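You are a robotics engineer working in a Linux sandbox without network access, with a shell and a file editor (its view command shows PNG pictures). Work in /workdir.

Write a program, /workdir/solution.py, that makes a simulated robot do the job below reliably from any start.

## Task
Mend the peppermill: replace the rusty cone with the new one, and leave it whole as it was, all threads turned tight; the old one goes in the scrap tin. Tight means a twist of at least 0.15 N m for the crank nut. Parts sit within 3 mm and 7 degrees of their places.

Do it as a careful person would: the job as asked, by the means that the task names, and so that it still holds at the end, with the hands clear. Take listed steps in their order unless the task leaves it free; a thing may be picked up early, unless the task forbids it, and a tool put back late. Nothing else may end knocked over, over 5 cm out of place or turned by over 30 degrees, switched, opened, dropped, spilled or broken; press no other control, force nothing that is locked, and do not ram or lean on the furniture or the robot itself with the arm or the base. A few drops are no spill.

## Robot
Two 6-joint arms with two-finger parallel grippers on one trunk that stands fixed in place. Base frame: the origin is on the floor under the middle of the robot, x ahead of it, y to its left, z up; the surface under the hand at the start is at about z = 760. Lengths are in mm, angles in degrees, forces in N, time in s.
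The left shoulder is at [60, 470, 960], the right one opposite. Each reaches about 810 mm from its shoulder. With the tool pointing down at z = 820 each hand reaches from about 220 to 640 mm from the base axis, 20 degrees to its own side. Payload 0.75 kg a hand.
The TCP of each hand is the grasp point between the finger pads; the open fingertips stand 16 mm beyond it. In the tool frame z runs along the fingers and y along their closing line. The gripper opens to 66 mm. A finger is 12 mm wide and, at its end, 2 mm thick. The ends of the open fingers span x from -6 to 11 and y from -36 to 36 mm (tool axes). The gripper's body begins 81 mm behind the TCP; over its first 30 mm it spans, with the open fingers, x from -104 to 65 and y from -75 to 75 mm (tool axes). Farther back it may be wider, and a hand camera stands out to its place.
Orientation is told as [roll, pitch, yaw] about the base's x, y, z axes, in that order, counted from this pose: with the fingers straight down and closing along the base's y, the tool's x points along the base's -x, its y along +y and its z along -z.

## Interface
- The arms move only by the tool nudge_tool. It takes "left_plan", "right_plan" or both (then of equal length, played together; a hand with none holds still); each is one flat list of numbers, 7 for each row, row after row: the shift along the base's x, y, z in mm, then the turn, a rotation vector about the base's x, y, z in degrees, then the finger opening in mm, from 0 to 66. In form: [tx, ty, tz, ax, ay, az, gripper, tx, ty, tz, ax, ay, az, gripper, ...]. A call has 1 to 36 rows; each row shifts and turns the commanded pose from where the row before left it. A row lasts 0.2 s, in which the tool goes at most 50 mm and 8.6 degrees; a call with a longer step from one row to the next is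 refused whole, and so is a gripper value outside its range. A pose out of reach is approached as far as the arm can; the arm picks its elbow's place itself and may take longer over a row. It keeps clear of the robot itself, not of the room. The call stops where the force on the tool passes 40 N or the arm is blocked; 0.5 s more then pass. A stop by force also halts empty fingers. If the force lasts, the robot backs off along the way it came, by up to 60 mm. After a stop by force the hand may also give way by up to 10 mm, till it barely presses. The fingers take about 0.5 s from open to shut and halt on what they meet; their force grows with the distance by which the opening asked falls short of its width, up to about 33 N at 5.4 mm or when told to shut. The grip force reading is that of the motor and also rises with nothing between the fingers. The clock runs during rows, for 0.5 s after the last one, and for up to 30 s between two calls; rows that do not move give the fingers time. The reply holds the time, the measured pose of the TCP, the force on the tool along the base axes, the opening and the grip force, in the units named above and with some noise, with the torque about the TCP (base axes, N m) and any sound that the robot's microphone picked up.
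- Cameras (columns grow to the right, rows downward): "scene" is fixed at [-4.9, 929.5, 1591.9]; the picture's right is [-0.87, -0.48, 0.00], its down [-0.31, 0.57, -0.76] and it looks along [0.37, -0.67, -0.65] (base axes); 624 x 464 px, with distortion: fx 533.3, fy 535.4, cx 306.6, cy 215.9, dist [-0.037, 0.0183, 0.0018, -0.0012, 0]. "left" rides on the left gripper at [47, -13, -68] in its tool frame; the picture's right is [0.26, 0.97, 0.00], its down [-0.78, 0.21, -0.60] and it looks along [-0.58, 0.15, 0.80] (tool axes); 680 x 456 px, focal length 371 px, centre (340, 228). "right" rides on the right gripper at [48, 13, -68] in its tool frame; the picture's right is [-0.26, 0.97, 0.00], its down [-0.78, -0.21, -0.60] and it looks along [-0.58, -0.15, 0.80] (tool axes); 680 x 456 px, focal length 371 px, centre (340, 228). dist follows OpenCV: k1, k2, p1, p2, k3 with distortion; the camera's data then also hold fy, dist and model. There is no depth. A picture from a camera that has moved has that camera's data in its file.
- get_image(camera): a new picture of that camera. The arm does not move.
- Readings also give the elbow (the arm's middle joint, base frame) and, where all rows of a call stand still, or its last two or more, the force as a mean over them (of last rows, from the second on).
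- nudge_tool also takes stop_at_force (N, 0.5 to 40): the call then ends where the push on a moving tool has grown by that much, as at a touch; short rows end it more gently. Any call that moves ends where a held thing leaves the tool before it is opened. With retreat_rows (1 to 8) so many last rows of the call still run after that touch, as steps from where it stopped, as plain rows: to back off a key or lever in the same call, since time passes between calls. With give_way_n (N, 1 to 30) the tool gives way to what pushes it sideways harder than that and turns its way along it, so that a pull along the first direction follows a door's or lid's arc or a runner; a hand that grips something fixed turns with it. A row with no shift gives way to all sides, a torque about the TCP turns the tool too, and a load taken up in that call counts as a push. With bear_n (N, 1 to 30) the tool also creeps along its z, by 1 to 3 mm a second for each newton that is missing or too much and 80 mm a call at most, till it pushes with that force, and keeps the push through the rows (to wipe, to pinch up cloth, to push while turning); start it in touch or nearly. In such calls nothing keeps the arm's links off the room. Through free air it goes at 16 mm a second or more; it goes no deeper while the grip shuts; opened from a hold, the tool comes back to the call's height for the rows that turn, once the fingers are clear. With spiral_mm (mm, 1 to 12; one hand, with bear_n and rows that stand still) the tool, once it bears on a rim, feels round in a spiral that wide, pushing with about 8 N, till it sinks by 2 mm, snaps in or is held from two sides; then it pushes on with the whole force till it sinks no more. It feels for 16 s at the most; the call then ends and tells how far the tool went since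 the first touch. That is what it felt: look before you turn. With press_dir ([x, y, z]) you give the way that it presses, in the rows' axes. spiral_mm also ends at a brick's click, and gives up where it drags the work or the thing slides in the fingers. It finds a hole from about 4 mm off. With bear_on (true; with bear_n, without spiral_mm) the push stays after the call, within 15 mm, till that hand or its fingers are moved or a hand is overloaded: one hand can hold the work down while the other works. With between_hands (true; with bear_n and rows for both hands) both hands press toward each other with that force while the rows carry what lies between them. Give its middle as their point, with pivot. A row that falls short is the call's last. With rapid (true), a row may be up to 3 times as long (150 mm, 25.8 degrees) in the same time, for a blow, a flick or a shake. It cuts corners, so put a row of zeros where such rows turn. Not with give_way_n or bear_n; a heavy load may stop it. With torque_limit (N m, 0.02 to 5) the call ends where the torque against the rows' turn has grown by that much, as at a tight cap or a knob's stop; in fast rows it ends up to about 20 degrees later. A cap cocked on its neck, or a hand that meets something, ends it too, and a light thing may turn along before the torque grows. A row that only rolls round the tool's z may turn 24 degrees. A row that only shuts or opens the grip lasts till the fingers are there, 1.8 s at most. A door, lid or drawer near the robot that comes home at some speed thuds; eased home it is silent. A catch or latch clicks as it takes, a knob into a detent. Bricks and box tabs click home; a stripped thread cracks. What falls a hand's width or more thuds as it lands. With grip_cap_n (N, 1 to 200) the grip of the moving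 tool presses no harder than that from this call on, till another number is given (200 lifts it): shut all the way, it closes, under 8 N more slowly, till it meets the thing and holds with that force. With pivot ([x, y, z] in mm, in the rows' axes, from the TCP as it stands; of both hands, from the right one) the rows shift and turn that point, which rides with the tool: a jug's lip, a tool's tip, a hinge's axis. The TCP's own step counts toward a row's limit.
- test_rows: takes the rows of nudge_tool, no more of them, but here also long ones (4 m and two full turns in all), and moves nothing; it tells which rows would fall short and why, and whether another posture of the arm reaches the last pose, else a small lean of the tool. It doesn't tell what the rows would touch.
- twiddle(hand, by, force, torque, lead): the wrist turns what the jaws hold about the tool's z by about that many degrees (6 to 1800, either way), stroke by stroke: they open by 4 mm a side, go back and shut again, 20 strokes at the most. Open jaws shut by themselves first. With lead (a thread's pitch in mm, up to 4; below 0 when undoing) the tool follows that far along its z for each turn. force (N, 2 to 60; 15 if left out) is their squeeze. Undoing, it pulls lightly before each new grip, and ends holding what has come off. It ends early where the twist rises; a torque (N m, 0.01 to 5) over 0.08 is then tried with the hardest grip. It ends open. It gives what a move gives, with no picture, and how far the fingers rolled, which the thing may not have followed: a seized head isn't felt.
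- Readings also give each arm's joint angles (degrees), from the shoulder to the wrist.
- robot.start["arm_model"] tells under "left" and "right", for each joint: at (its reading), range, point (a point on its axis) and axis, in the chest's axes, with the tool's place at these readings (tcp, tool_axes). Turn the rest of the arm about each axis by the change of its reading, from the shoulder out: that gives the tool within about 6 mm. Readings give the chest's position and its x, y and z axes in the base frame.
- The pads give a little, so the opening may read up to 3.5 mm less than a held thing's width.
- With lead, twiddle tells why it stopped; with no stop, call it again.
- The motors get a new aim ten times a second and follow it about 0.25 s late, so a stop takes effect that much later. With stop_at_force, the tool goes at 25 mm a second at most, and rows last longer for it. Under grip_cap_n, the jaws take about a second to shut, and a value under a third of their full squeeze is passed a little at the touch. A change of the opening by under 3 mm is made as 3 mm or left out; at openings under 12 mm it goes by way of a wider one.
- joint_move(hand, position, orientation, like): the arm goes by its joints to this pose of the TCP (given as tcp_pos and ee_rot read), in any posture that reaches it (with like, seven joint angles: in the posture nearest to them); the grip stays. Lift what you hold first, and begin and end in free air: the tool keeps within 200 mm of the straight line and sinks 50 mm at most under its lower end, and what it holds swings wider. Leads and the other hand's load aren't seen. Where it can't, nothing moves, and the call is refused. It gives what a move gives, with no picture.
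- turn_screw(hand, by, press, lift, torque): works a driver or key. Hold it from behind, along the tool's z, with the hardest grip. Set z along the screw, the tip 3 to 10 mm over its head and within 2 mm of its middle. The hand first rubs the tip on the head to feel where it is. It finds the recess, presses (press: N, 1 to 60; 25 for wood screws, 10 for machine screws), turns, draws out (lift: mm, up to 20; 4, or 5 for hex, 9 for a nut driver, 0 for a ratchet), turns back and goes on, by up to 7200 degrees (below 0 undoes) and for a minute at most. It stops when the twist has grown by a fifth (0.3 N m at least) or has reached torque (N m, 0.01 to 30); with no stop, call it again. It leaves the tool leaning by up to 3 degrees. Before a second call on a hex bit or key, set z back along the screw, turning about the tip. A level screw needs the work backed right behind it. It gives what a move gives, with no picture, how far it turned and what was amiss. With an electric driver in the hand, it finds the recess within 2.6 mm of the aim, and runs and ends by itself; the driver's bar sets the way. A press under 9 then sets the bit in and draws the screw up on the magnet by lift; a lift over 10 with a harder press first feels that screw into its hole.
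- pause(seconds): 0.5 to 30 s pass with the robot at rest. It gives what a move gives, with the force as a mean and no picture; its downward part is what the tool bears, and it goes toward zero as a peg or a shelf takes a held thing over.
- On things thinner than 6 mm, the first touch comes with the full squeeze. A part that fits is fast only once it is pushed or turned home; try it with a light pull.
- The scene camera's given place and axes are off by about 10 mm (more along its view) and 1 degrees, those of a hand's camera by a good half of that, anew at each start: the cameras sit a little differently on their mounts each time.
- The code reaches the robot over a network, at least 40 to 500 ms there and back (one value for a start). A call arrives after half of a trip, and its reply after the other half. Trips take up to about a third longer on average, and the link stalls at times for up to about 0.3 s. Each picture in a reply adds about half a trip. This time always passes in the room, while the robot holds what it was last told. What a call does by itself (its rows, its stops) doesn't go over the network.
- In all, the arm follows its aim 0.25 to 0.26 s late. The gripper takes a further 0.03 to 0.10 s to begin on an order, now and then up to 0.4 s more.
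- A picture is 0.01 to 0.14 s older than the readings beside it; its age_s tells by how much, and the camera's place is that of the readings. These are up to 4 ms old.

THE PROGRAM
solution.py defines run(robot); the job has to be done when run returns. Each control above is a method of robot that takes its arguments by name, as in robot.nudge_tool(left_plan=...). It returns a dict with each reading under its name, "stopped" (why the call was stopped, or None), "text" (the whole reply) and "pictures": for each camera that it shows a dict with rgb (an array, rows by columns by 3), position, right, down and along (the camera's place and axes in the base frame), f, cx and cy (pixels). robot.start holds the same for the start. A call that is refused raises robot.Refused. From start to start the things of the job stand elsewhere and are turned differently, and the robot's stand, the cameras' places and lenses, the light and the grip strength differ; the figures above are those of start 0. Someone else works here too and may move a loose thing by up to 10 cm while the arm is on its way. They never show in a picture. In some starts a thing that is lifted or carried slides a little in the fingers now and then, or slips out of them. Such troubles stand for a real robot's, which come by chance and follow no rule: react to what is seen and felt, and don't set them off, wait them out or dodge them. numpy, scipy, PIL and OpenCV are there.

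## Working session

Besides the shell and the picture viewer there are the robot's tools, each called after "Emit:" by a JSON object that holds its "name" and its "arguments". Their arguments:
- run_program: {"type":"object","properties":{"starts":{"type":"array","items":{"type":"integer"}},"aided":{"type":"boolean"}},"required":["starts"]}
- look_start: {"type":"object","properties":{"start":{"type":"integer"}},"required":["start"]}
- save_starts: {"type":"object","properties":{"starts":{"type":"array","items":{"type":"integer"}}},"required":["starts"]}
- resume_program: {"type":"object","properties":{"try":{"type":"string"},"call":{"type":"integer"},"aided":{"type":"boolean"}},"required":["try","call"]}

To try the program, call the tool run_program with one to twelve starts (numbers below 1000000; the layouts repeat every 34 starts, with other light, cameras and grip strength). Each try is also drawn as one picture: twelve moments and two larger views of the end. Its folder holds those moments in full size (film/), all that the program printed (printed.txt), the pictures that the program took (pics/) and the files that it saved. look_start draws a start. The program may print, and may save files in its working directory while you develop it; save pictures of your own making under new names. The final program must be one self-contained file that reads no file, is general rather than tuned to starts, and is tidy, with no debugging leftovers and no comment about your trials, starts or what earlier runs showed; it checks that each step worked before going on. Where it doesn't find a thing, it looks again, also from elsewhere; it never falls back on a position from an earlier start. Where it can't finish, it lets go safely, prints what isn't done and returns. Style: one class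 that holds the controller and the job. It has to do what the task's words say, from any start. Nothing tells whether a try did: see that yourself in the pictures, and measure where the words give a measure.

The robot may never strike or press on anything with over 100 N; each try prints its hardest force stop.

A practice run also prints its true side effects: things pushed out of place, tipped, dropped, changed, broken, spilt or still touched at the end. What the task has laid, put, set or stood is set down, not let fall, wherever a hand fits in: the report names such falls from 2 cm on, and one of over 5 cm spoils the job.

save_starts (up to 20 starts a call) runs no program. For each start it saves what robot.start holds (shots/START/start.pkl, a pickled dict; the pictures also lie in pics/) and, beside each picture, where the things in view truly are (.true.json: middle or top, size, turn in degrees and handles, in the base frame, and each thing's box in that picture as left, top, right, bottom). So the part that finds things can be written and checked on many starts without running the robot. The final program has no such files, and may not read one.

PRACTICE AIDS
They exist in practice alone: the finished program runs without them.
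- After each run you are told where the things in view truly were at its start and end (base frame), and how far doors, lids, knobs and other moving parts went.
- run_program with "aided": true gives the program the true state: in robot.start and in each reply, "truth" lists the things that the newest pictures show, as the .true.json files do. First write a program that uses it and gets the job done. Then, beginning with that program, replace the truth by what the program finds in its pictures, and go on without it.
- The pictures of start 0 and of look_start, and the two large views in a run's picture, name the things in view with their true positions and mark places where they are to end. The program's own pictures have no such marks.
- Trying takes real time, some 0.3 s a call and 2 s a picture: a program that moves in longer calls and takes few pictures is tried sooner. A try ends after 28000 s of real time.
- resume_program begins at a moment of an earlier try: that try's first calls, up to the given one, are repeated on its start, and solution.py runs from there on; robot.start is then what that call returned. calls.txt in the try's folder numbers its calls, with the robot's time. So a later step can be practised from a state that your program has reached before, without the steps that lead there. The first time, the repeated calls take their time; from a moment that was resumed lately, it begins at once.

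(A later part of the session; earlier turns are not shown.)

```bash
cd /workdir && cat src/e_job.py
```

```text
    # Finding the parts

    def ground(self, point):
        """The point under this one on which a thing would rest."""
        point = np.array([*point[:2], self.table])
        for place, shape, height in ((self.board, BOARD, 10), (self.tin, TIN, 4)):
            if place is not None and distances(carry(inv(place), [point + (0, 0, 5)]), shape)[0] < 0:
                return point + (0, 0, height)
        return point

    def postures(self, name, point, step):
        """The ways in which a part may rest at a point."""
        return [resting(name, self.ground(point), turn([0, 0, yaw]) @ turn([tilt, 0, 0])) for tilt in PARTS[name].tilts
                for yaw in (range(0, 360, step) if tilt % 180 or name == "crank" else (0,))]

    def rests(self, name, place):
        """Whether a part at this pose neither sinks into the table or the board nor floats over them."""
        board = [] if self.board is None else placed(BOARD[:1], self.board)
        return -5 < self.headroom(carry(place, PARTS[name].corners), board).min() < 14

    def candidates(self, views, name):
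        """The poses at which a part seems to lie in these views, the likeliest first."""
        tin = [] if self.tin is None or name == "old cone" else placed(TIN, self.tin)
        shape, views = PARTS[name].shape, [self.aimed(view, self.known(spare=name) + tin) for view in views]
        seen, bare = self.tally(views, bare_table, 8)
        near = norm(CELLS - self.arms[views[0].hand].points[1, :2], axis=2) < 680
        odd = ndimage.binary_opening(seen & near & (bare < 0.5) & self.surface, iterations=2)
        points = self.cells(15)[::10, ::10][ndimage.maximum_filter(odd, 10)[::10, ::10]]
        shown = [covering(view, view.free > 0, points, 90) / norm(points - view.camera[:3, 3], axis=1) for view in views]
        fits = []
        for index, view in enumerate(views):
            guesses = [guess for point in points[np.argmax(shown, axis=0) == index]
                       for guess in self.postures(name, point, 30)]
            fits += locate(view, shape, guesses, 36, LOOSE, 6) if guesses else []
        fits = [(score, *refine(views, shape, place, LOOSE)) for score, place in fits]
        places = []
        for _, _, place in sorted(fits, key=lambda fit: -fit[0] - fit[1]):
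            point = middle(name, place)
            if (charted(self.surface, point) and self.rests(name, place)
                    and all(norm(point - middle(name, other)) > 35 for other in places)):
                places.append(place)
        return places[:3]

    def examine(self, hand, name, guess):
        """Looks closely, from two sides, at where a part is thought to be; gives its pose or None."""
        shape, point = PARTS[name].shape, middle(name, guess)
        views = [self.watch(hand, point, 125, swing, lean) for swing, lean in ((-30, 0), (30, 14))]
        fits, sure = [refine(views, shape, guess, (3, 3, 2, 2, 2, 6))], PARTS[name].sure
        if fits[0][0] < sure + 0.14 or slant(guess) > 8:
            guesses = [guess] + self.postures(name, point, 20)
            fits += [refine(views, shape, place, LOOSE) for view in views
                     for _, place in locate(view, shape, guesses, 45, LOOSE, 4)]
        for score, place in sorted(fits, key=SCORE, reverse=True):
            self.note("examine", name, score, place)
            if score < sure + 0.02:
                break
            if self.rests(name, place):
                return upright(place[:3, 3], bearing(place[:, 0])) if slant(place) < 8 else place
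        return None

    def guesses(self, hand, name):
        """Where a part may be: where it last was, then round there or round the board, then anywhere on the table."""
        if name in self.places:
            yield self.places[name]
        near = self.places.pop(name, self.board if name == "new cone" else None)
        if near is not None:
            yield from self.candidates([self.watch(hand, near[:3, 3], 210, swing) for swing in (-45, 35)], name)
        views = self.sweep(hand, self.setbacks)
        if hand == LEFT:
            self.spot_board(views)
        yield from self.candidates(views, name)

    def find(self, hand, name):
        self.set_gap(hand, OPEN)
        for guess in self.guesses(hand, name):
            place = self.examine(hand, name, guess)
            if place is not None:
                self.places[name] = place
                return
        raise Trouble(f"the {name} was not found")

    def find_tin(self):
        for attempt in range(3):
            if self.tin is not None:
                views = [self.watch(RIGHT, self.tin[:3, 3], 170, swing) for swing in (-25, 25)]
                score, tin = refine(views, TIN, self.tin, (6, 6, 2, 1, 1, 5))
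                self.note("tin", "", score, tin)
                if score > SURE:
                    self.tin = tin
                    return
            self.spot_tin(self.sweep(RIGHT, attempt))
        raise Trouble("the tin was not found")

    def track_mill(self, view):
        """Follows the mill from where it was last seen."""
        arm, loose = self.arms[view.hand], [name for name in ("crank", "nut") if name in self.fitted]
        covers = [body for name in loose for body in placed(PARTS[name].shape, self.part_on_mill(name))]
        covers += placed(PARTS[arm.held].shape, self.tool(view.hand) @ arm.grip) if arm.held else []
        view, shape = self.aimed(view, covers), self.mill_shape(without=loose)
        score, place = refine([view], shape, self.mill, (3, 3, 1.5, 0.4, 0.4, 2), shown=0.1 if arm.held else 0.3)
        if score < SURE:
            score, place = locate(view, shape, [self.mill @ upright((0, 0, 0), yaw) for yaw in (-15, 0, 15)], 70,
                                  (10, 10, 2, 0.4, 0.4, 8))[0]
        self.note("mill", "", score, place)
        if score < SURE - 0.06:
            raise Trouble("the mill is not where it was")
        self.mill = upright(carry(place, (0, 0, 165)) - (0, 0, 165), bearing(place[:, 0]))

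    def find_mill(self):
        for attempt in range(3):
            try:
                return self.track_mill(self.watch(LEFT, carry(self.mill, (0, 0, 95)), 260))
            except Trouble:
                yaw = bearing(self.mill[:, 0])
                self.spot_mill(self.sweep(LEFT, attempt))
                self.mill = upright(self.mill[:3, 3], yaw + wrapped(bearing(self.mill[:, 0]) - yaw, 90))
                self.home = self.mill[:3, 3]
        raise Trouble("the mill was not found")

    def sight_on_shaft(self, view, name, heights):
        """How far over its seat a part is on the shaft, trying these heights; None if it isn't seen there."""
        spread = (0.5, 0.5, 2, 2, 8, 5) if name == "crank" else (0.4, 0.4, 2, 1.5, 1.5, 1)
        seat = raised(self.mill, PARTS[name].seat)
        score, place = max((refine([view], PARTS[name].shape, raised(seat, height), spread, (6, 3, 3))
                            for height in heights), key=SCORE)
        self.note("shaft", name, score, place)
        return place[2, 3] - seat[2, 3] if score > PARTS[name].sure else None

    def measure_grip(self, view):
        """Finds how the held part lies in the fingers; tells whether it was seen there."""
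        arm, tool = self.arms[view.hand], self.tool(view.hand)
        shape, guess = PARTS[arm.held].shape, tool @ arm.grip
        score, place = refine([view], shape, guess, (1.5, 1.5, 2, 4, 4, 3))
        if score < PARTS[arm.held].sure + 0.14:
            pivots = [tool @ pose((0, 0, PINCH), turn([0, tilt, 0])) @ pose((0, 0, -PINCH)) @ arm.grip
                      for tilt in range(-30, 31, 10)]
            score, place = max([(score, place)] + locate(view, shape, pivots, 30, (4, 4, 4, 8, 8, 8)), key=SCORE)
        self.note("grip", arm.held, score, place)
        if score > PARTS[arm.held].sure:
            arm.grip = inv(tool) @ place
        return score > PARTS[arm.held].sure

    # Handling the parts

    def seating(self, name, grip):
        """The hand's pose that puts a part on its seat, turned as it was if the arm allows; None if it can't."""
        part = PARTS[name]
        for yaw in (0,) if name == "crank" else sorted(range(-180, 180, 15), key=abs):
            target = self.mill @ upright((0, 0, part.seat), yaw) @ inv(grip)
            if all(self.reaches(LEFT, raised(target, height)) for height in (PIN_TOP + 10 - part.seat, 0)):
                return target
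        return None

    def choose_grasp(self, hand, name, place):
        """The easiest pose for the hand in the part's frame, or None; for the left hand, one that suits the mill."""
        standing, radial = slant(place) < 8, self.radial(hand, place[:3, 3])
        yaws = (0, 180) if name == "crank" else np.arange(0, 360, 15) + radial - bearing(place[:, 0]) * standing
        leans = (0, 4, 8, 12, 16, 22, 30) if standing else (0, 15, 30, 45, 60, 70, 90, 105)
        grasps = [grasping(name, yaw, lean * side) for yaw in yaws for lean in leans for side in (1, -1)]

        def effort(grasp):
            target = place @ grasp
            return (360 - slant(grasp) - slant(target) + abs(wrapped(bearing(target[:, 1]) - 90 - radial)) / 8
                    + 60 * abs(target[2, 1]) + 200 * (slant(grasp) < 180 - STEEPEST))

        on_shaft = name in self.fitted
        solids = self.obstacles(spare=[name, "tin"] + ["mill"] * on_shaft)
        for grasp in sorted(grasps, key=effort):
            rise = PIN_TOP + 10 - (place[2, 3] - self.mill[2, 3]) if on_shaft else 35
            if self.fits(hand, place @ grasp, min(PARTS[name].width + 16, OPEN), solids, rise) and (
                    on_shaft or not standing or "old" in name or self.seating(name, inv(grasp)) is not None):
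                return grasp
        return None

    def choose_spot(self, hand, name):
        """A pose on the bare table at which the hand can stand what it holds; the old cone goes between the arms."""
        grasp, part, passing = inv(self.arms[hand].grip), PARTS[name], name == "old cone"
        points = self.cells(0)[::4, ::4][self.room[::4, ::4] > 28]
        start = self.tool(hand)[:3, 3]
        effort = (norm((points - start)[:, :2], axis=1) - 2 * np.minimum(charted(self.room, points), 60)
                  + 3 * (np.abs(points[:, 1]) if passing else np.maximum(130 - points[:, 1], 0)))
        solids, neighbours = self.obstacles(), self.obstacles(spare=["tin"])
        lean, axis = 180 - slant(grasp), np.cross(grasp[:3, 2], (0, 0, -1))
        tilt = np.clip(lean - 42, 0, 28) if lean < STEEPEST + 5 else max(part.tilts, key=lambda tilt: -abs(tilt - lean))
        rocked = turn(axis / (norm(axis) + 1e-9) * tilt)

        def suits(place, room):
            corners = carry(place, part.corners[::3])
            if (charted(self.room, corners).min() < 14 or distances(corners, solids).min() < 10
                    or distances(corners, neighbours).min() < room
                    or not self.fits(hand, raised(place @ grasp, 4), min(part.width + 16, OPEN), solids)):
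                return False
            if tilt < 30 and not passing:
                return True
            again = self.choose_grasp(RIGHT if passing and tilt < 30 else hand, name, place)
            return again is not None and slant(again) > 180 - STEEPEST

        for room in (55, 35):
            for point in points[np.argsort(effort)]:
                if distances(point[None] + (0, 0, 10), neighbours)[0] > room + 12:
                    for swing in (0, 45, -45, 90, -90, 135, -135, 180):
                        yaw = self.radial(hand, point) + swing - (bearing(grasp[:, 1]) - 90)
                        place = resting(name, point, turn([0, 0, yaw]) @ rocked)
                        if suits(place, room):
                            return place
        raise Trouble(f"there is no room for the {name}")

    def pick(self, hand, name):
        """Takes a part from the table or off the shaft, and gives the pose at which it was."""
        arm, part, on_shaft = self.arms[hand], PARTS[name], name in self.fitted
        if not on_shaft:
            self.find(hand, name)
        place = self.part_on_mill(name) if on_shaft else self.places[name]
        grasp = self.choose_grasp(hand, name, place)
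        if grasp is None:
            raise Trouble(f"the hand cannot get at the {name}")
        self.set_gap(hand, part.width + 16)
        self.travel(hand, raised(place @ grasp, 35))
        view = self.look(hand)
        if on_shaft:
            self.track_mill(view)
            place = self.part_on_mill(name)
        else:
            score, place = refine([view], part.shape, place, (2, 2, 0.7, 0.5, 0.5, 2))
            self.note("hover", name, score, place)
            if score < part.sure:
                raise Trouble(f"the {name} is not where it was")
        target = place @ grasp
        self.move(hand, raised(target, 20))
        self.settle(hand, raised(target, 20), 1.5, 4)
        if self.lower(hand, target, (8, 0)) is not None:
            raise Trouble(f"the fingers met something on their way to the {name}")
        self.settle(hand, target, 0.9, 1.6)
        self.relax(hand)
        self.set_gap(hand, 0)
        self.note("closed", name, 0, target)
        if not self.holds(hand, name):
            self.set_gap(hand, part.width + 16)
            raise Trouble(f"the fingers missed the {name}")
        arm.held, arm.grip = name, inv(self.tool(hand)) @ place
        self.places.pop(name, None)
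        if on_shaft:
            self.draw_off(name, target)
        else:
            self.move(hand, raised(target, 18))
        self.check_hold(hand)
        self.measure_grip(self.look(hand))
        return place

    def draw_off(self, name, target):
        """Lifts the held part off the shaft, having seen that the mill stays behind."""
        height, level = self.fitted.pop(name), self.mill[2, 3]
        self.move(LEFT, raised(target, 7), stride=4, touching=True)
        mill, view = self.mill, self.look(LEFT)
        self.track_mill(view)
        if self.mill[2, 3] > level + 3:
            self.move(LEFT, target, stride=3, touching=True)
            self.release(LEFT)
            self.mill, self.fitted[name] = mill, min(height, THREAD - 2)
            raise Trouble(f"the {name} is still fast on the shaft")
        self.move(LEFT, raised(target, PIN_TOP + 10 - PARTS[name].seat - height))

    def check_hold(self, hand):
        if not self.holds(hand, self.arms[hand].held):
            raise Trouble(f"the {self.arms[hand].held} has slipped out of the fingers")

    def release(self, hand):
        arm = self.arms[hand]
        self.relax(hand)
        self.set_gap(hand, PARTS[arm.held].width + 16)
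        arm.held = None

    def set_down(self, hand, place):
        """Stands the held part at a pose and takes the hand away; one that isn't seen in the hand is felt down."""
        arm = self.arms[hand]
        name = arm.held
        self.travel(hand, raised(place, 25) @ inv(arm.grip))
        self.check_hold(hand)
        target, seen = place @ inv(arm.grip), self.measure_grip(self.look(hand))
        if seen and slant(inv(place) @ target @ arm.grip) < 15:
            target = place @ inv(arm.grip)
        else:
            place = resting(name, self.ground(place[:3, 3]), (target @ arm.grip)[:3, :3])
            target = place @ inv(arm.grip)
        self.settle(hand, raised(target, 18), 2.5, 4)
        stuck = self.lower(hand, target, (5, -1) if seen else range(12, -13, -4))
        self.note("down", name, stuck or 0, target)
        if seen and stuck is not None and stuck > 7:
            self.room[norm(CELLS - place[:2, 3], axis=2) < 50] = 0
            raise Trouble(f"something is in the way of the {name}")
        self.release(hand)
        self.places[name] = upright(self.ground(place[:3, 3]), bearing(place[:, 0])) if slant(place) < 30 else place
        self.move(hand, raised(target, 30))

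    def park(self, hand):
        self.set_down(hand, self.choose_spot(hand, self.arms[hand].held))

    def slip_on(self, name):
        """Lets the held part down the shaft on to its seat; where it is held up, it is tried a little to the side."""
        arm, part = self.arms[LEFT], PARTS[name]
        rest, height = THREAD * (name == "nut"), PIN_TOP + 6 - part.seat
        target = self.seating(name, arm.grip)
        if target is None:
            raise Trouble(f"the {name} lies askew in the fingers")
        self.travel(LEFT, raised(target, height + 6))
        for offset in FEELERS:
            self.check_hold(LEFT)
            view = self.look(LEFT)
            target = self.measure_grip(view) or None
            self.track_mill(view)
            target = target and self.seating(name, arm.grip)
            if target is None:
                raise Trouble(f"the {name} lies askew in the fingers")
            target = pose(offset) @ target
            self.settle(LEFT, raised(target, height), 0.5, 2.5)
            self.note("aimed", name, 0, raised(target, height))
            stops = [step - part.seat - 5 for step in part.steps if rest + 5 < step - part.seat < height + 3]
            stuck = self.lower(LEFT, target, stops + [rest - 1.5])
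            self.note("lowered", name, stuck or 0, target)
            if stuck is None or stuck < rest + 4.5:
                self.release(LEFT)
                self.fitted[name] = rest
                self.move(LEFT, raised(target, rest + 35))
                return
            height = stuck + 3
            self.move(LEFT, raised(target, height), touching=True)
        raise Trouble(f"the {name} does not go down the shaft")

    def inspect(self, name):
        """Looks whether a part is on the shaft, and how far over its seat."""
        self.fitted.pop(name, None)
        view = self.watch(LEFT, carry(self.mill, (0, 0, PARTS[name].seat + 10)), 240, 0, 10)
        heights = np.arange(0, PIN_TOP + 2 - PARTS[name].seat, 4)
        height = self.sight_on_shaft(view, name, heights)
        if height is not None:
            self.fitted[name] = height
        self.track_mill(view)
        if height is not None:
            height = self.sight_on_shaft(view, name, [height])
            self.fitted[name] = height if height is None or height > 2 or name == "nut" else 0.0
        if self.fitted.get(name) is None:
            self.fitted.pop(name, None)
        return self.fitted.get(name)

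    # The nut

    def over_nut(self, roll):
        """The hand's pose for turning the nut, as upright as the arm's reach allows, with the last joint at roll.

        It is a little toward the mill's first place, so that stroke after stroke does not walk the mill away."""
        drift = (self.mill[:3, 3] - self.home) * (1, 1, 0)
        place = pose(-drift * min(0.25, 2 / (norm(drift) + 1e-9))) @ self.part_on_mill("nut")
        yaw = self.radial(LEFT, place[:3, 3])
        for lean in range(12):
            target = pointing(carry(place, (0, 0, PARTS["nut"].hold)), yaw, lean) @ pose((0, 0, -PINCH))
            if norm(self.outreach(LEFT, target)) < STRETCH + 4:
                break
        return shifted(target, np.array([0, 0, 0, 0, 0, roll - self.joints_for(LEFT, target)[5]]))

    def grip_nut(self, roll):
        """Takes the nut with the last joint at roll, having looked at how high it stands."""
        self.move(LEFT, self.over_nut(roll), stride=20)
        view = self.look(LEFT)
        self.track_mill(view)
        height = self.sight_on_shaft(view, "nut", [self.fitted["nut"]])
        if height is None:
            raise Trouble("the nut is not seen on the shaft")
        self.fitted["nut"] = max(height, 0)
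        self.settle(LEFT, self.over_nut(roll), 0.6, 1.6)
        self.relax(LEFT)
        self.set_gap(LEFT, 0)
        self.note("nut", "", height, self.over_nut(roll))
        if not self.holds(LEFT, "nut"):
            raise Trouble("the fingers missed the nut")

    def let_go_nut(self):
        self.relax(LEFT)
        self.set_gap(LEFT, PARTS["nut"].width + 14)

    def approach_nut(self):
        self.set_gap(LEFT, PARTS["nut"].width + 14)
        self.travel(LEFT, raised(self.over_nut(0), 30))
        self.track_mill(self.look(LEFT))
        self.move(LEFT, raised(self.over_nut(0), 22))
        self.settle(LEFT, raised(self.over_nut(0), 22), 1.5, 4)
        if self.lower(LEFT, self.over_nut(0), (8, 0)) is not None:
            raise Trouble("the fingers met something on their way to the nut")

    def unscrew(self):
        self.approach_nut()
        turned = self.fitted["nut"] / PITCH * 360
        while turned < (THREAD / PITCH + 1.2) * 360:
            self.grip_nut(STROKE / 2)
            self.roll(LEFT, -STROKE, PITCH * STROKE / 360)
            self.let_go_nut()
            turned += STROKE
            self.fitted["nut"] = min(self.fitted["nut"] + PITCH * STROKE / 360, THREAD)
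        self.move(LEFT, raised(self.over_nut(0), 0), stride=20)
        self.move(LEFT, raised(self.over_nut(0), 30))

    def twist(self, angle):
        """Turns the nut on by a step, and gives the moment against that."""
        self.roll(LEFT, angle, -PITCH * angle / 360)
        return self.reply["left_moment"][2]

    def screw(self):
        """Screws the nut down, in small steps toward the end, till it resists; then tightens it."""
        self.approach_nut()
        moments, start = [], self.fitted["nut"]
        for stroke in range(14):
            self.grip_nut(-STROKE / 2)
            if stroke == 5 and self.fitted["nut"] > max(start - 1.5, THREAD / 2):
                self.fitted["nut"] = np.inf
                raise Trouble("the nut does not catch the thread")
            steps, seated = 6 if self.fitted["nut"] > 2.6 else 18, False
            for _ in range(steps):
                moments.append(self.twist(STROKE / steps))
                seated = moments[-1] > min(np.median(moments), IDLE) + 0.1
                if seated:
                    break
            self.note("moments", "", 0, moments[-steps:])
            self.let_go_nut()
            if seated:
                return self.tighten(min(np.median(moments), IDLE))
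            self.fitted["nut"] = max(self.fitted["nut"] - PITCH * STROKE / 360, 0)
        raise Trouble("the nut does not come to its seat")

    def press(self, force):
        """Bears down with the shoulder and the elbow alone, so that the wrist does not push sideways."""
        arm = self.arms[LEFT]
        joints, sag = arm.joints, self.slack(LEFT, arm.joints)[0]
        for share in np.arange(0.6, 1.7, 0.12):
            self.send(LEFT, [kinematics(arm, joints + sag - share * (sag - arm.bias) * (0, 1, 1, 0, 0, 0))[0]] * 2)
            self.note("press", "", share, self.reply["left_ft_force"])
            if self.reply["left_ft_force"][2] > force:
                break

    def tighten(self, idle):
        """Turns the seated nut tight while pressing on it, which keeps the mill from turning along."""
        self.grip_nut(-STROKE / 2)
        self.press(16)
        moments = []
        while len(moments) < 30:
            moments.append(self.twist(6) - idle)
        self.note("moments", "", 0, moments)
        self.let_go_nut()
        self.grip_nut(0)

    # The job

    def scrap(self):
        """The right hand stands the old cone in the tin; the left hand first brings it within that hand's reach."""
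        name = "old cone"
        if name not in self.places or self.choose_grasp(RIGHT, name, self.places[name]) is None:
            self.find(self.finder(), name)
            if self.choose_grasp(RIGHT, name, self.places[name]) is None:
                self.pick(LEFT, name)
                return self.park(LEFT)
        self.pick(RIGHT, name)
        self.find_tin()
        self.set_down(RIGHT, self.spot_in_tin())
        self.find(RIGHT, name)
        self.find_tin()
        self.scrapped = self.in_tin(self.places[name])

    def finder(self):
        """The hand that looks for the old cone: the nearer one, or each in turn when it is lost."""
        place = self.places.get("old cone")
        return (LEFT, RIGHT)[self.setbacks % 2 if place is None else int(place[1, 3] < 0)]

    def in_tin(self, place):
        return bool((np.abs(carry(inv(self.tin), middle("old cone", place))) < (45, 35, 35)).all())

    def spot_in_tin(self):
        grasp, solids = inv(self.arms[RIGHT].grip), self.obstacles(spare=["tin"])
        radial = self.radial(RIGHT, self.tin[:3, 3])
        point = self.ground(self.tin[:3, 3])
        for tilt in (0, 8, 16, 30):
            for swing in (0, 45, -45, 90, -90, 180):
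                rotation = turn(heading(radial - 90) * tilt) @ turn([0, 0, radial + swing + 90 - bearing(grasp[:, 1])])
                place = resting("old cone", point, rotation)
                if self.fits(RIGHT, place @ grasp, PARTS["old cone"].width + 16, solids):
                    return place
        raise Trouble("the hand cannot reach into the tin")

    def take_apart(self):
        top = max(self.fitted, key=["old cone", *STACK].index)
        if top == "nut" and self.fitted["nut"] < THREAD:
            self.unscrew()
        else:
            self.pick(LEFT, top)
            self.park(LEFT)

    def put_on(self, name):
        """Fits a part; one that doesn't stand upright is first stood up, to be taken anew."""
        place = self.pick(LEFT, name)
        if slant(place) > 8:
            return self.park(LEFT)
        self.slip_on(name)
        if self.inspect(name) is None:
            self.places[name] = self.part_on_mill(name)
            raise Trouble(f"the {name} is not on the shaft")

    def next_step(self):
        """What has to be done next, or None."""
        if "old cone" in self.fitted:
            if "new cone" not in self.places:
                return lambda: self.find(LEFT, "new cone")
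            if slant(self.places["new cone"]) > 8:
                return lambda: self.put_on("new cone")
            return self.take_apart
        if not self.scrapped:
            return self.scrap
        for name in STACK:
            if self.fitted.get(name, np.inf) > (THREAD + 3 if name == "nut" else 0):
                return lambda: self.put_on(name)
        return None if self.tight else self.screw

    def recover(self):
        """Empties the hands and looks at the mill again; a part that has slipped out may have fallen on the shaft."""
        lost = None
        for hand, arm in self.arms.items():
            if arm.held and not self.holds(hand, arm.held):
                lost, arm.held = arm.held, None
                self.places[lost] = upright(self.ground(self.tool(hand)[:3, 3]))
            if arm.held:
                self.park(hand)
            elif arm.gap == 0:
                self.relax(hand)
                self.set_gap(hand, self.reply[hand + "_finger_gap"] + 16)
        self.travel(LEFT, raised(self.tool(LEFT), 50))
        self.set_gap(LEFT, OPEN)
        if lost and self.inspect(lost) is not None:
            del self.places[lost]
        self.find_mill()

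    def mend(self):
        step = self.survey
        while step and self.setbacks < 14:
            try:
                step()
                step = self.next_step()
            except Trouble as trouble:
                self.note("trouble", str(trouble), 0, None)
                self.setbacks += 1
                step = self.recover if self.ready else self.survey

    def note(self, *a):
        pass
```

```bash
cd /workdir && cat src/a_geometry.py src/b_shapes.py
```

```text
"""Mends the peppermill: takes it apart, swaps the rusty cone for the new one, and rebuilds it."""

from operator import itemgetter
from types import SimpleNamespace

import cv2
import numpy as np
from numpy.linalg import inv, norm
from scipy import ndimage
from scipy.optimize import least_squares
from scipy.spatial import ConvexHull
from scipy.spatial.transform import Rotation


# Poses are 4 x 4 matrices; lengths are in mm and angles in degrees.

DOWN = np.diag([-1.0, 1.0, -1.0])
JOINTS = [0, 1, 3, 4, 5, 6]


def turn(vector):
    return cv2.Rodrigues(np.radians(np.asarray(vector, float)))[0]


def angles(rotation):
    return Rotation.from_matrix(rotation).as_rotvec(degrees=True)


def pose(position=(0, 0, 0), rotation=np.eye(3)):
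    matrix = np.eye(4)
    matrix[:3, :3], matrix[:3, 3] = rotation, position
    return matrix


def upright(position, yaw=0.0):
    return pose(position, turn([0, 0, yaw]))


def pointing(position, yaw, lean=0.0):
    """The pose of a hand that faces along yaw, its fingers leaning forward from straight down."""
    return pose(position, turn([0, 0, yaw]) @ turn([0, -lean, 0]) @ DOWN)


def told_pose(position, orientation):
    """The pose that the robot tells as a position with roll, pitch and yaw."""
    return pose(position, Rotation.from_euler("xyz", orientation, degrees=True).as_matrix() @ DOWN)


def raised(place, height):
    return pose((0, 0, height)) @ place


def shifted(place, step):
    return place @ pose(step[:3], turn(step[3:]))


def carry(matrix, points):
    return np.asarray(points, float) @ matrix[:3, :3].T + matrix[:3, 3]


def difference(to, start):
    """The shift and the turn, in the outer frame's axes, that lead from one pose to another."""
    return np.append(to[:3, 3] - start[:3, 3], angles(to[:3, :3] @ start[:3, :3].T))


def advanced(place, step):
    return pose(place[:3, 3] + step[:3], turn(step[3:]) @ place[:3, :3])


def bearing(vector):
    return np.degrees(np.arctan2(vector[1], vector[0]))


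def heading(yaw):
    return turn([0, 0, yaw])[:, 0]


def wrapped(angle, period=360):
    return (angle + period / 2) % period - period / 2


def slant(place):
    return np.degrees(np.arccos(np.clip(place[2, 2], -1, 1)))


def rigid(axes):
    return Rotation.from_matrix(np.transpose(axes)).as_matrix()


def kinematics(arm, joints):
    """The tool's pose at these joint angles, and its Jacobian."""
    frame, axes, points = np.eye(4), [], []
    for axis, point, change in zip(arm.axes, arm.points, joints - arm.rest):
        axes.append(frame[:3, :3] @ axis)
        points.append(carry(frame, point))
        rotation = turn(axis * change)
        frame = frame @ pose(point - rotation @ point, rotation)
    tool = frame @ arm.tool
    return tool, np.vstack([np.radians(np.cross(axes, tool[:3, 3] - np.array(points))).T, np.transpose(axes)])


def solve_joints(arm, target, joints):
    for _ in range(30):
        tool, jacobian = kinematics(arm, joints)
        error = difference(target, tool)
        if np.abs(error).max() < 0.005:
            break
        step = np.linalg.solve(jacobian.T @ jacobian + 1e-4 * np.eye(6), jacobian.T @ error)
        joints = joints + step * min(1, 15 / np.abs(step).max())
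    return joints


# A thing is modelled as a list of convex solids, whose outline is fitted to the edges in a picture.

SCORE = itemgetter(0)


def solid(points):
    hull = ConvexHull(points)
    first, second = np.repeat(np.arange(len(hull.simplices)), 3), hull.neighbors.ravel()
    ends = hull.simplices[:, [[1, 2], [0, 2], [0, 1]]].reshape(-1, 2)
    bend = np.sum(hull.equations[first, :3] * hull.equations[second, :3], axis=1)
    keep = (first < second) & (bend < 0.9999)
    return SimpleNamespace(planes=np.unique(hull.equations.round(5), axis=0), ends=hull.points[ends[keep]],
                           sides=hull.equations[np.stack([first, second], 1)[keep]], sharp=bend[keep] < 0.8)


def lathe(profile, x=0.0, y=0.0, facets=40):
    arc = np.linspace(0, 2 * np.pi, facets, endpoint=False)
    return solid([(x + r * np.cos(a), y + r * np.sin(a), z) for r, z in profile for a in arc])


def block(xs, ys, zs):
    return solid([(x, y, z) for x in xs for y in ys for z in zs])


def wires(segments):
    """Bare edges that are seen from every side and hide nothing."""
    sides = np.tile([[0, 0, 0, 1.0], [0, 0, 0, -1.0]], (len(segments), 1, 1))
    return SimpleNamespace(planes=sides[0, :1], ends=np.array(segments, float), sides=sides,
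                           sharp=np.zeros(len(segments), bool))


def ring(radius, z, x=0.0, y=0.0, sides=32):
    arc = np.linspace(0, 2 * np.pi, sides + 1) + np.pi / 4
    points = np.stack([x + radius * np.cos(arc), y + radius * np.sin(arc), z + 0 * arc], 1)
    return wires(np.stack([points[:-1], points[1:]], 1))


def placed(solids, place):
    back = inv(place)
    return [SimpleNamespace(planes=body.planes @ back, ends=carry(place, body.ends), sides=body.sides @ back,
                            sharp=body.sharp) for body in solids]


def distances(points, solids):
    """No more than each point's distance from the nearest solid; below zero inside one."""
    return np.min([(points @ body.planes[:, :3].T + body.planes[:, 3]).max(1)
                   for body in solids if len(body.planes) > 1], axis=0)


def hidden(points, eye, solids):
    covered = np.zeros(len(points), bool)
    for body in solids:
        normals, offsets = body.planes[:, :3], body.planes[:, 3] + 0.4
        here, there = points @ normals.T + offsets, eye @ normals.T + offsets
        crossing = here / (here - there + 1e-12)
        enter = np.where(here > 0, np.where(there > 0, 2, crossing), 0).max(1)
        leave = np.where((here <= 0) & (there > 0), crossing, 1).min(1)
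        covered |= enter < leave
    return covered


def outline(solids, eye, spacing):
    """Evenly spaced points, with their tangents, on the silhouettes and creases that the eye sees."""
    points, tangents = [], []
    for body in solids:
        facing = body.sides @ np.append(eye, 1) > 0
        shown = (facing[:, 0] != facing[:, 1]) | (facing.all(1) & body.sharp)
        starts, stops = body.ends[shown].transpose(1, 0, 2)
        length = norm(stops - starts, axis=1)
        count = np.diff(np.round(np.append(0, np.cumsum(length)) / spacing)).astype(int)
        edge = np.repeat(np.arange(len(starts)), count)
        share = (np.arange(len(edge)) - np.repeat(np.cumsum(count) - count, count) + 0.5) / count[edge]
        points.append(starts[edge] + (stops - starts)[edge] * share[:, None])
        tangents.append(((stops - starts) / length[:, None])[edge])
    points, tangents = np.vstack(points), np.vstack(tangents)
    seen = ~hidden(points, eye, solids)
    return points[seen], tangents[seen]


def prepare(picture, camera):
    """A view: the picture's colours and their slopes, the camera's pose, and which pixels are of use."""
    rgb = np.asarray(picture["rgb"], np.float32) / 255
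    lab = cv2.cvtColor(rgb ** 0.8, cv2.COLOR_RGB2Lab)
    smooth = cv2.GaussianBlur(lab * np.float32([1, 1.4, 1.4]), (0, 0), 0.9)
    return SimpleNamespace(picture=picture, lab=lab, camera=camera, focal=picture["f"],
                           slopes=[cv2.Sobel(smooth, -1, dx, 1 - dx, scale=1 / 8) for dx in (1, 0)],
                           centre=np.array([picture["cx"], picture["cy"]]) - 0.5,
                           free=np.ones(lab.shape[:2], np.uint8))


def project(view, points, place=np.eye(4)):
    points = carry(inv(view.camera) @ place, points)
    return view.focal * points[..., :2] / np.maximum(points[..., 2:], 1) + view.centre


def ray(view, pixel):
    direction = view.camera[:3, :3] @ np.append((pixel - view.centre) / view.focal, 1)
    return direction / norm(direction)


def on_level(view, pixel, height):
    direction = ray(view, pixel)
    return view.camera[:3, 3] + direction * (height - view.camera[2, 3]) / min(direction[2], -0.05)


def sample(image, pixels):
    pixels = pixels.astype(np.float32)
    return cv2.remap(image, pixels[..., 0], pixels[..., 1], cv2.INTER_LINEAR)


def silhouette(view, solids, place, margin=0):
    mask = np.zeros(view.free.shape, np.uint8)
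    for body in solids:
        pixels = project(view, body.ends.reshape(-1, 3), place).clip(-5000, 5000)
        cv2.fillConvexPoly(mask, cv2.convexHull(pixels.round().astype(np.int32)), 1)
    return cv2.dilate(mask, np.ones((2 * margin + 1,) * 2)) > 0


def contour(view, solids, place, pitch=3):
    """The outline's points, their pixels, its normals there, and which of the pixels are of use."""
    eye = carry(inv(place), view.camera[:3, 3])
    points, tangents = outline(solids, eye, pitch * norm(eye) / view.focal)
    pixels = project(view, points, place)
    ahead = project(view, points + 0.1 * tangents, place) - pixels
    normals = ahead[:, ::-1] * [1, -1] / (norm(ahead, axis=1, keepdims=True) + 1e-9)
    usable = ((pixels > 3) & (pixels < np.array(view.free.shape[::-1]) - 4)).all(1)
    usable[usable] = view.free[tuple(pixels[usable].round().astype(int).T[::-1])] > 0
    return points, pixels, normals, usable


def edge_peaks(view, pixels, normals, reach):
    """Where edges cross each normal of the outline, and how strong they are."""
    steps = np.arange(-reach - 1, reach + 2.0)
    line = pixels[:, None] + steps[:, None] * normals[:, None]
    gx, gy = (sample(slope, line) for slope in view.slopes)
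    nx, ny = normals[:, None, :1], normals[:, None, 1:]
    across, along = norm(gx * nx + gy * ny, axis=-1), norm(gx * ny - gy * nx, axis=-1)
    left, middle, right = across[:, :-2], across[:, 1:-1], across[:, 2:]
    peak = (middle > left) & (middle >= right) & (sample(view.free, line)[:, 1:-1] > 0)
    offset = steps[1:-1] + peak * 0.5 * (left - right) / np.minimum(left + right - 2 * middle, -1e-6)
    strength = np.maximum(middle - 1.5 * along[:, 1:-1] - 0.3, 0) * peak
    return offset, strength / (strength + 1.5)


def edge_maps(view):
    """For each of twelve directions, the strength of the edges that face that way."""
    gx, gy = view.slopes
    xx, xy, yy = (gx * gx).sum(2), (gx * gy).sum(2), (gy * gy).sum(2)
    steepness = [np.sqrt(np.abs(c * c * xx + 2 * c * s * xy + s * s * yy))
                 for c, s, _ in np.float32([heading(angle) for angle in range(0, 180, 15)])]
    strengths = [np.maximum(steepness[k] - 1.5 * steepness[k - 6] - 0.3, 0) for k in range(12)]
    return np.array([255 * cv2.blur(strength / (strength + 1.5), (3, 3)) * view.free for strength in strengths], np.uint8)


def widened(maps, width):
    return np.array([cv2.blur(cv2.dilate(strength, np.ones((width, width))), (width, width)) for strength in maps])


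def directions(normals):
    return np.round(bearing(normals.T) / 15).astype(int) % 12


def slide(view, maps, solids, guesses, reach):
    """Slides the outline of each guess over the picture; gives score, guess and the guess swung round the eye
    to where it fits best, the best first."""
    border, side = 2 * reach, 2 * reach + 1
    maps = [np.pad(strength, border) for strength in maps]
    free, eye, found = np.pad(view.free, border).astype(np.float32), view.camera[:3, 3], []
    for guess in guesses:
        _, pixels, normals, _ = contour(view, solids, guess, 4)
        corners = pixels.round().astype(int) + reach
        inside = ((corners >= 0) & (corners <= np.array(free.shape[::-1]) - side)).all(1)
        if inside.sum() < 10:
            continue
        total, count = np.zeros((2, side, side), np.float32)
        for (x, y), k in zip(corners[inside], directions(normals[inside])):
            total += maps[k][y:y + side, x:x + side]
            count += free[y:y + side, x:x + side]
        scores = total / np.maximum(count, 0.7 * len(pixels))
        shift = np.array(np.unravel_index(scores.argmax(), scores.shape)[::-1]) - reach
        middle = pixels[inside].mean(0)
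        swing = turn(np.degrees(np.cross(ray(view, middle), ray(view, middle + shift))))
        found.append((scores.max(), guess, pose(eye - swing @ eye, swing) @ guess))
    return sorted(found, key=SCORE, reverse=True)


def shake(view, ladder, solids, start, spread):
    """Tries a crowd of poses round the start, then ever closer round the best of them."""
    points, _, normals, usable = contour(view, solids, start, 5)
    points, normals = points[usable], normals[usable]
    if len(points) < 8:
        return start
    middle, best, random = points.mean(0), np.zeros((1, 6)), np.random.default_rng(0)
    for maps, share in zip(ladder, (1, 0.5, 0.25, 0.12)):
        steps = best[random.integers(len(best), size=1000)] + random.normal(size=(1000, 6)) * spread * share
        moved = points + steps[:, None, :3] + np.cross(np.radians(steps[:, None, 3:]), points - middle)
        pixels = project(view, moved, start).round().astype(int).clip(0, np.array(view.free.shape[::-1]) - 1)
        best = steps[np.argsort(-maps[directions(normals), pixels[..., 1], pixels[..., 0]].mean(1))[:15]]
    return shifted(start @ pose(middle), best[0]) @ pose(-middle)


def refine(views, solids, guess, spread, reaches=(10, 5, 3), start=None, shown=0.4):
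    """Fits the outline to the edges nearby; spread is how far the guess may be off along and about its axes.

    Gives the mean strength of the edges under the outline, of which at least the share shown counts, and the pose."""
    place = guess if start is None else start
    stiffness = np.diag(1 / np.square(spread))

    def travel(to):
        return np.concatenate([np.sum((project(view, points, to) - pixels) * normals, 1)
                               for view, points, pixels, normals in traces])

    for reach in reaches:
        contours = [(view, *contour(view, solids, place)) for view in views]
        traces = [(view, points[usable], pixels[usable], normals[usable])
                  for view, points, pixels, normals, usable in contours if usable.sum() > 10]
        if not traces:
            return 0.0, guess
        offset, strength = np.concatenate([edge_peaks(view, *trace, reach) for view, _, *trace in traces], 1)
        slope = np.stack([travel(shifted(place, 0.01 * axis)) for axis in np.eye(6)], 1) / 0.01
        for width in np.geomspace(reach / 2, max(reach / 5, 0.7), 6):
            moved = travel(place)
            pull = strength * np.exp(-0.5 * ((offset - moved[:, None]) / width) ** 2)
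            total = pull.sum(1)
            error = (pull * offset).sum(1) / (total + 1e-9) - moved
            weight = total / (total + 0.3) * np.minimum(total, 1) ** 0.5 / (6 * width ** 2)
            away = difference(inv(guess) @ place, np.eye(4))
            place = shifted(place, np.linalg.solve(slope.T * weight @ slope + stiffness,
                                                   slope.T * weight @ error - stiffness @ away))
    return total.sum() / max(len(total), shown * sum(len(entry[1]) for entry in contours)), place


def locate(view, solids, guesses, reach, spread, keep=3):
    """The best fits, with their scores, within reach pixels of the guesses, the best first."""
    maps, fits = edge_maps(view), []
    ladder = [widened(maps, width) for width in (7, 5, 3, 1)]
    for _, guess, swung in slide(view, maps, solids, guesses, reach)[:keep]:
        start = shake(view, ladder, solids, swung, np.minimum(spread, (3, 3, 7, 8, 8, 8)))
        fits.append(refine([view], solids, pose(start[:3, 3], guess[:3, :3]), spread, (6, 3, 3), start))
    return sorted(fits, key=SCORE, reverse=True) or [(0.0, guesses[0])]


def tint(view):
    """Each pixel's hue and its strength of colour."""
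    a, b = cv2.GaussianBlur(view.lab, (0, 0), 1.5).transpose(2, 0, 1)[1:]
    return bearing((a, b)), np.hypot(a, b)


def bare_table(view):
    """The pixels that show the smooth green of the table."""
    hue, chroma = tint(view)
    green = (norm(np.dstack(view.slopes), axis=2) < 2.5) & (np.abs(wrapped(hue - 165)) < 50) & (chroma > 3)
    if not green.any():
        return green
    own = np.abs(wrapped(hue - 180 - np.median(wrapped(hue[green] - 180)))) < 22
    return green & own & (chroma > 0.4 * np.median(chroma[green]))


def warm(view, chroma):
    """The pixels that are red, orange or brown, and at least this strong in colour."""
    hue, strength = tint(view)
    return (hue > 10) & (hue < 100) & (strength > chroma)


def covering(view, mask, points, size):
    """The share of a patch of this size round each point that the mask covers in the picture."""
    width = max(int(size * view.focal / np.median(norm(points - view.camera[:3, 3], axis=-1))), 1)
    share = cv2.blur((mask & (view.free > 0)).astype(np.float32), (width, width))
    return sample(share, project(view, points)[None])[0]
```

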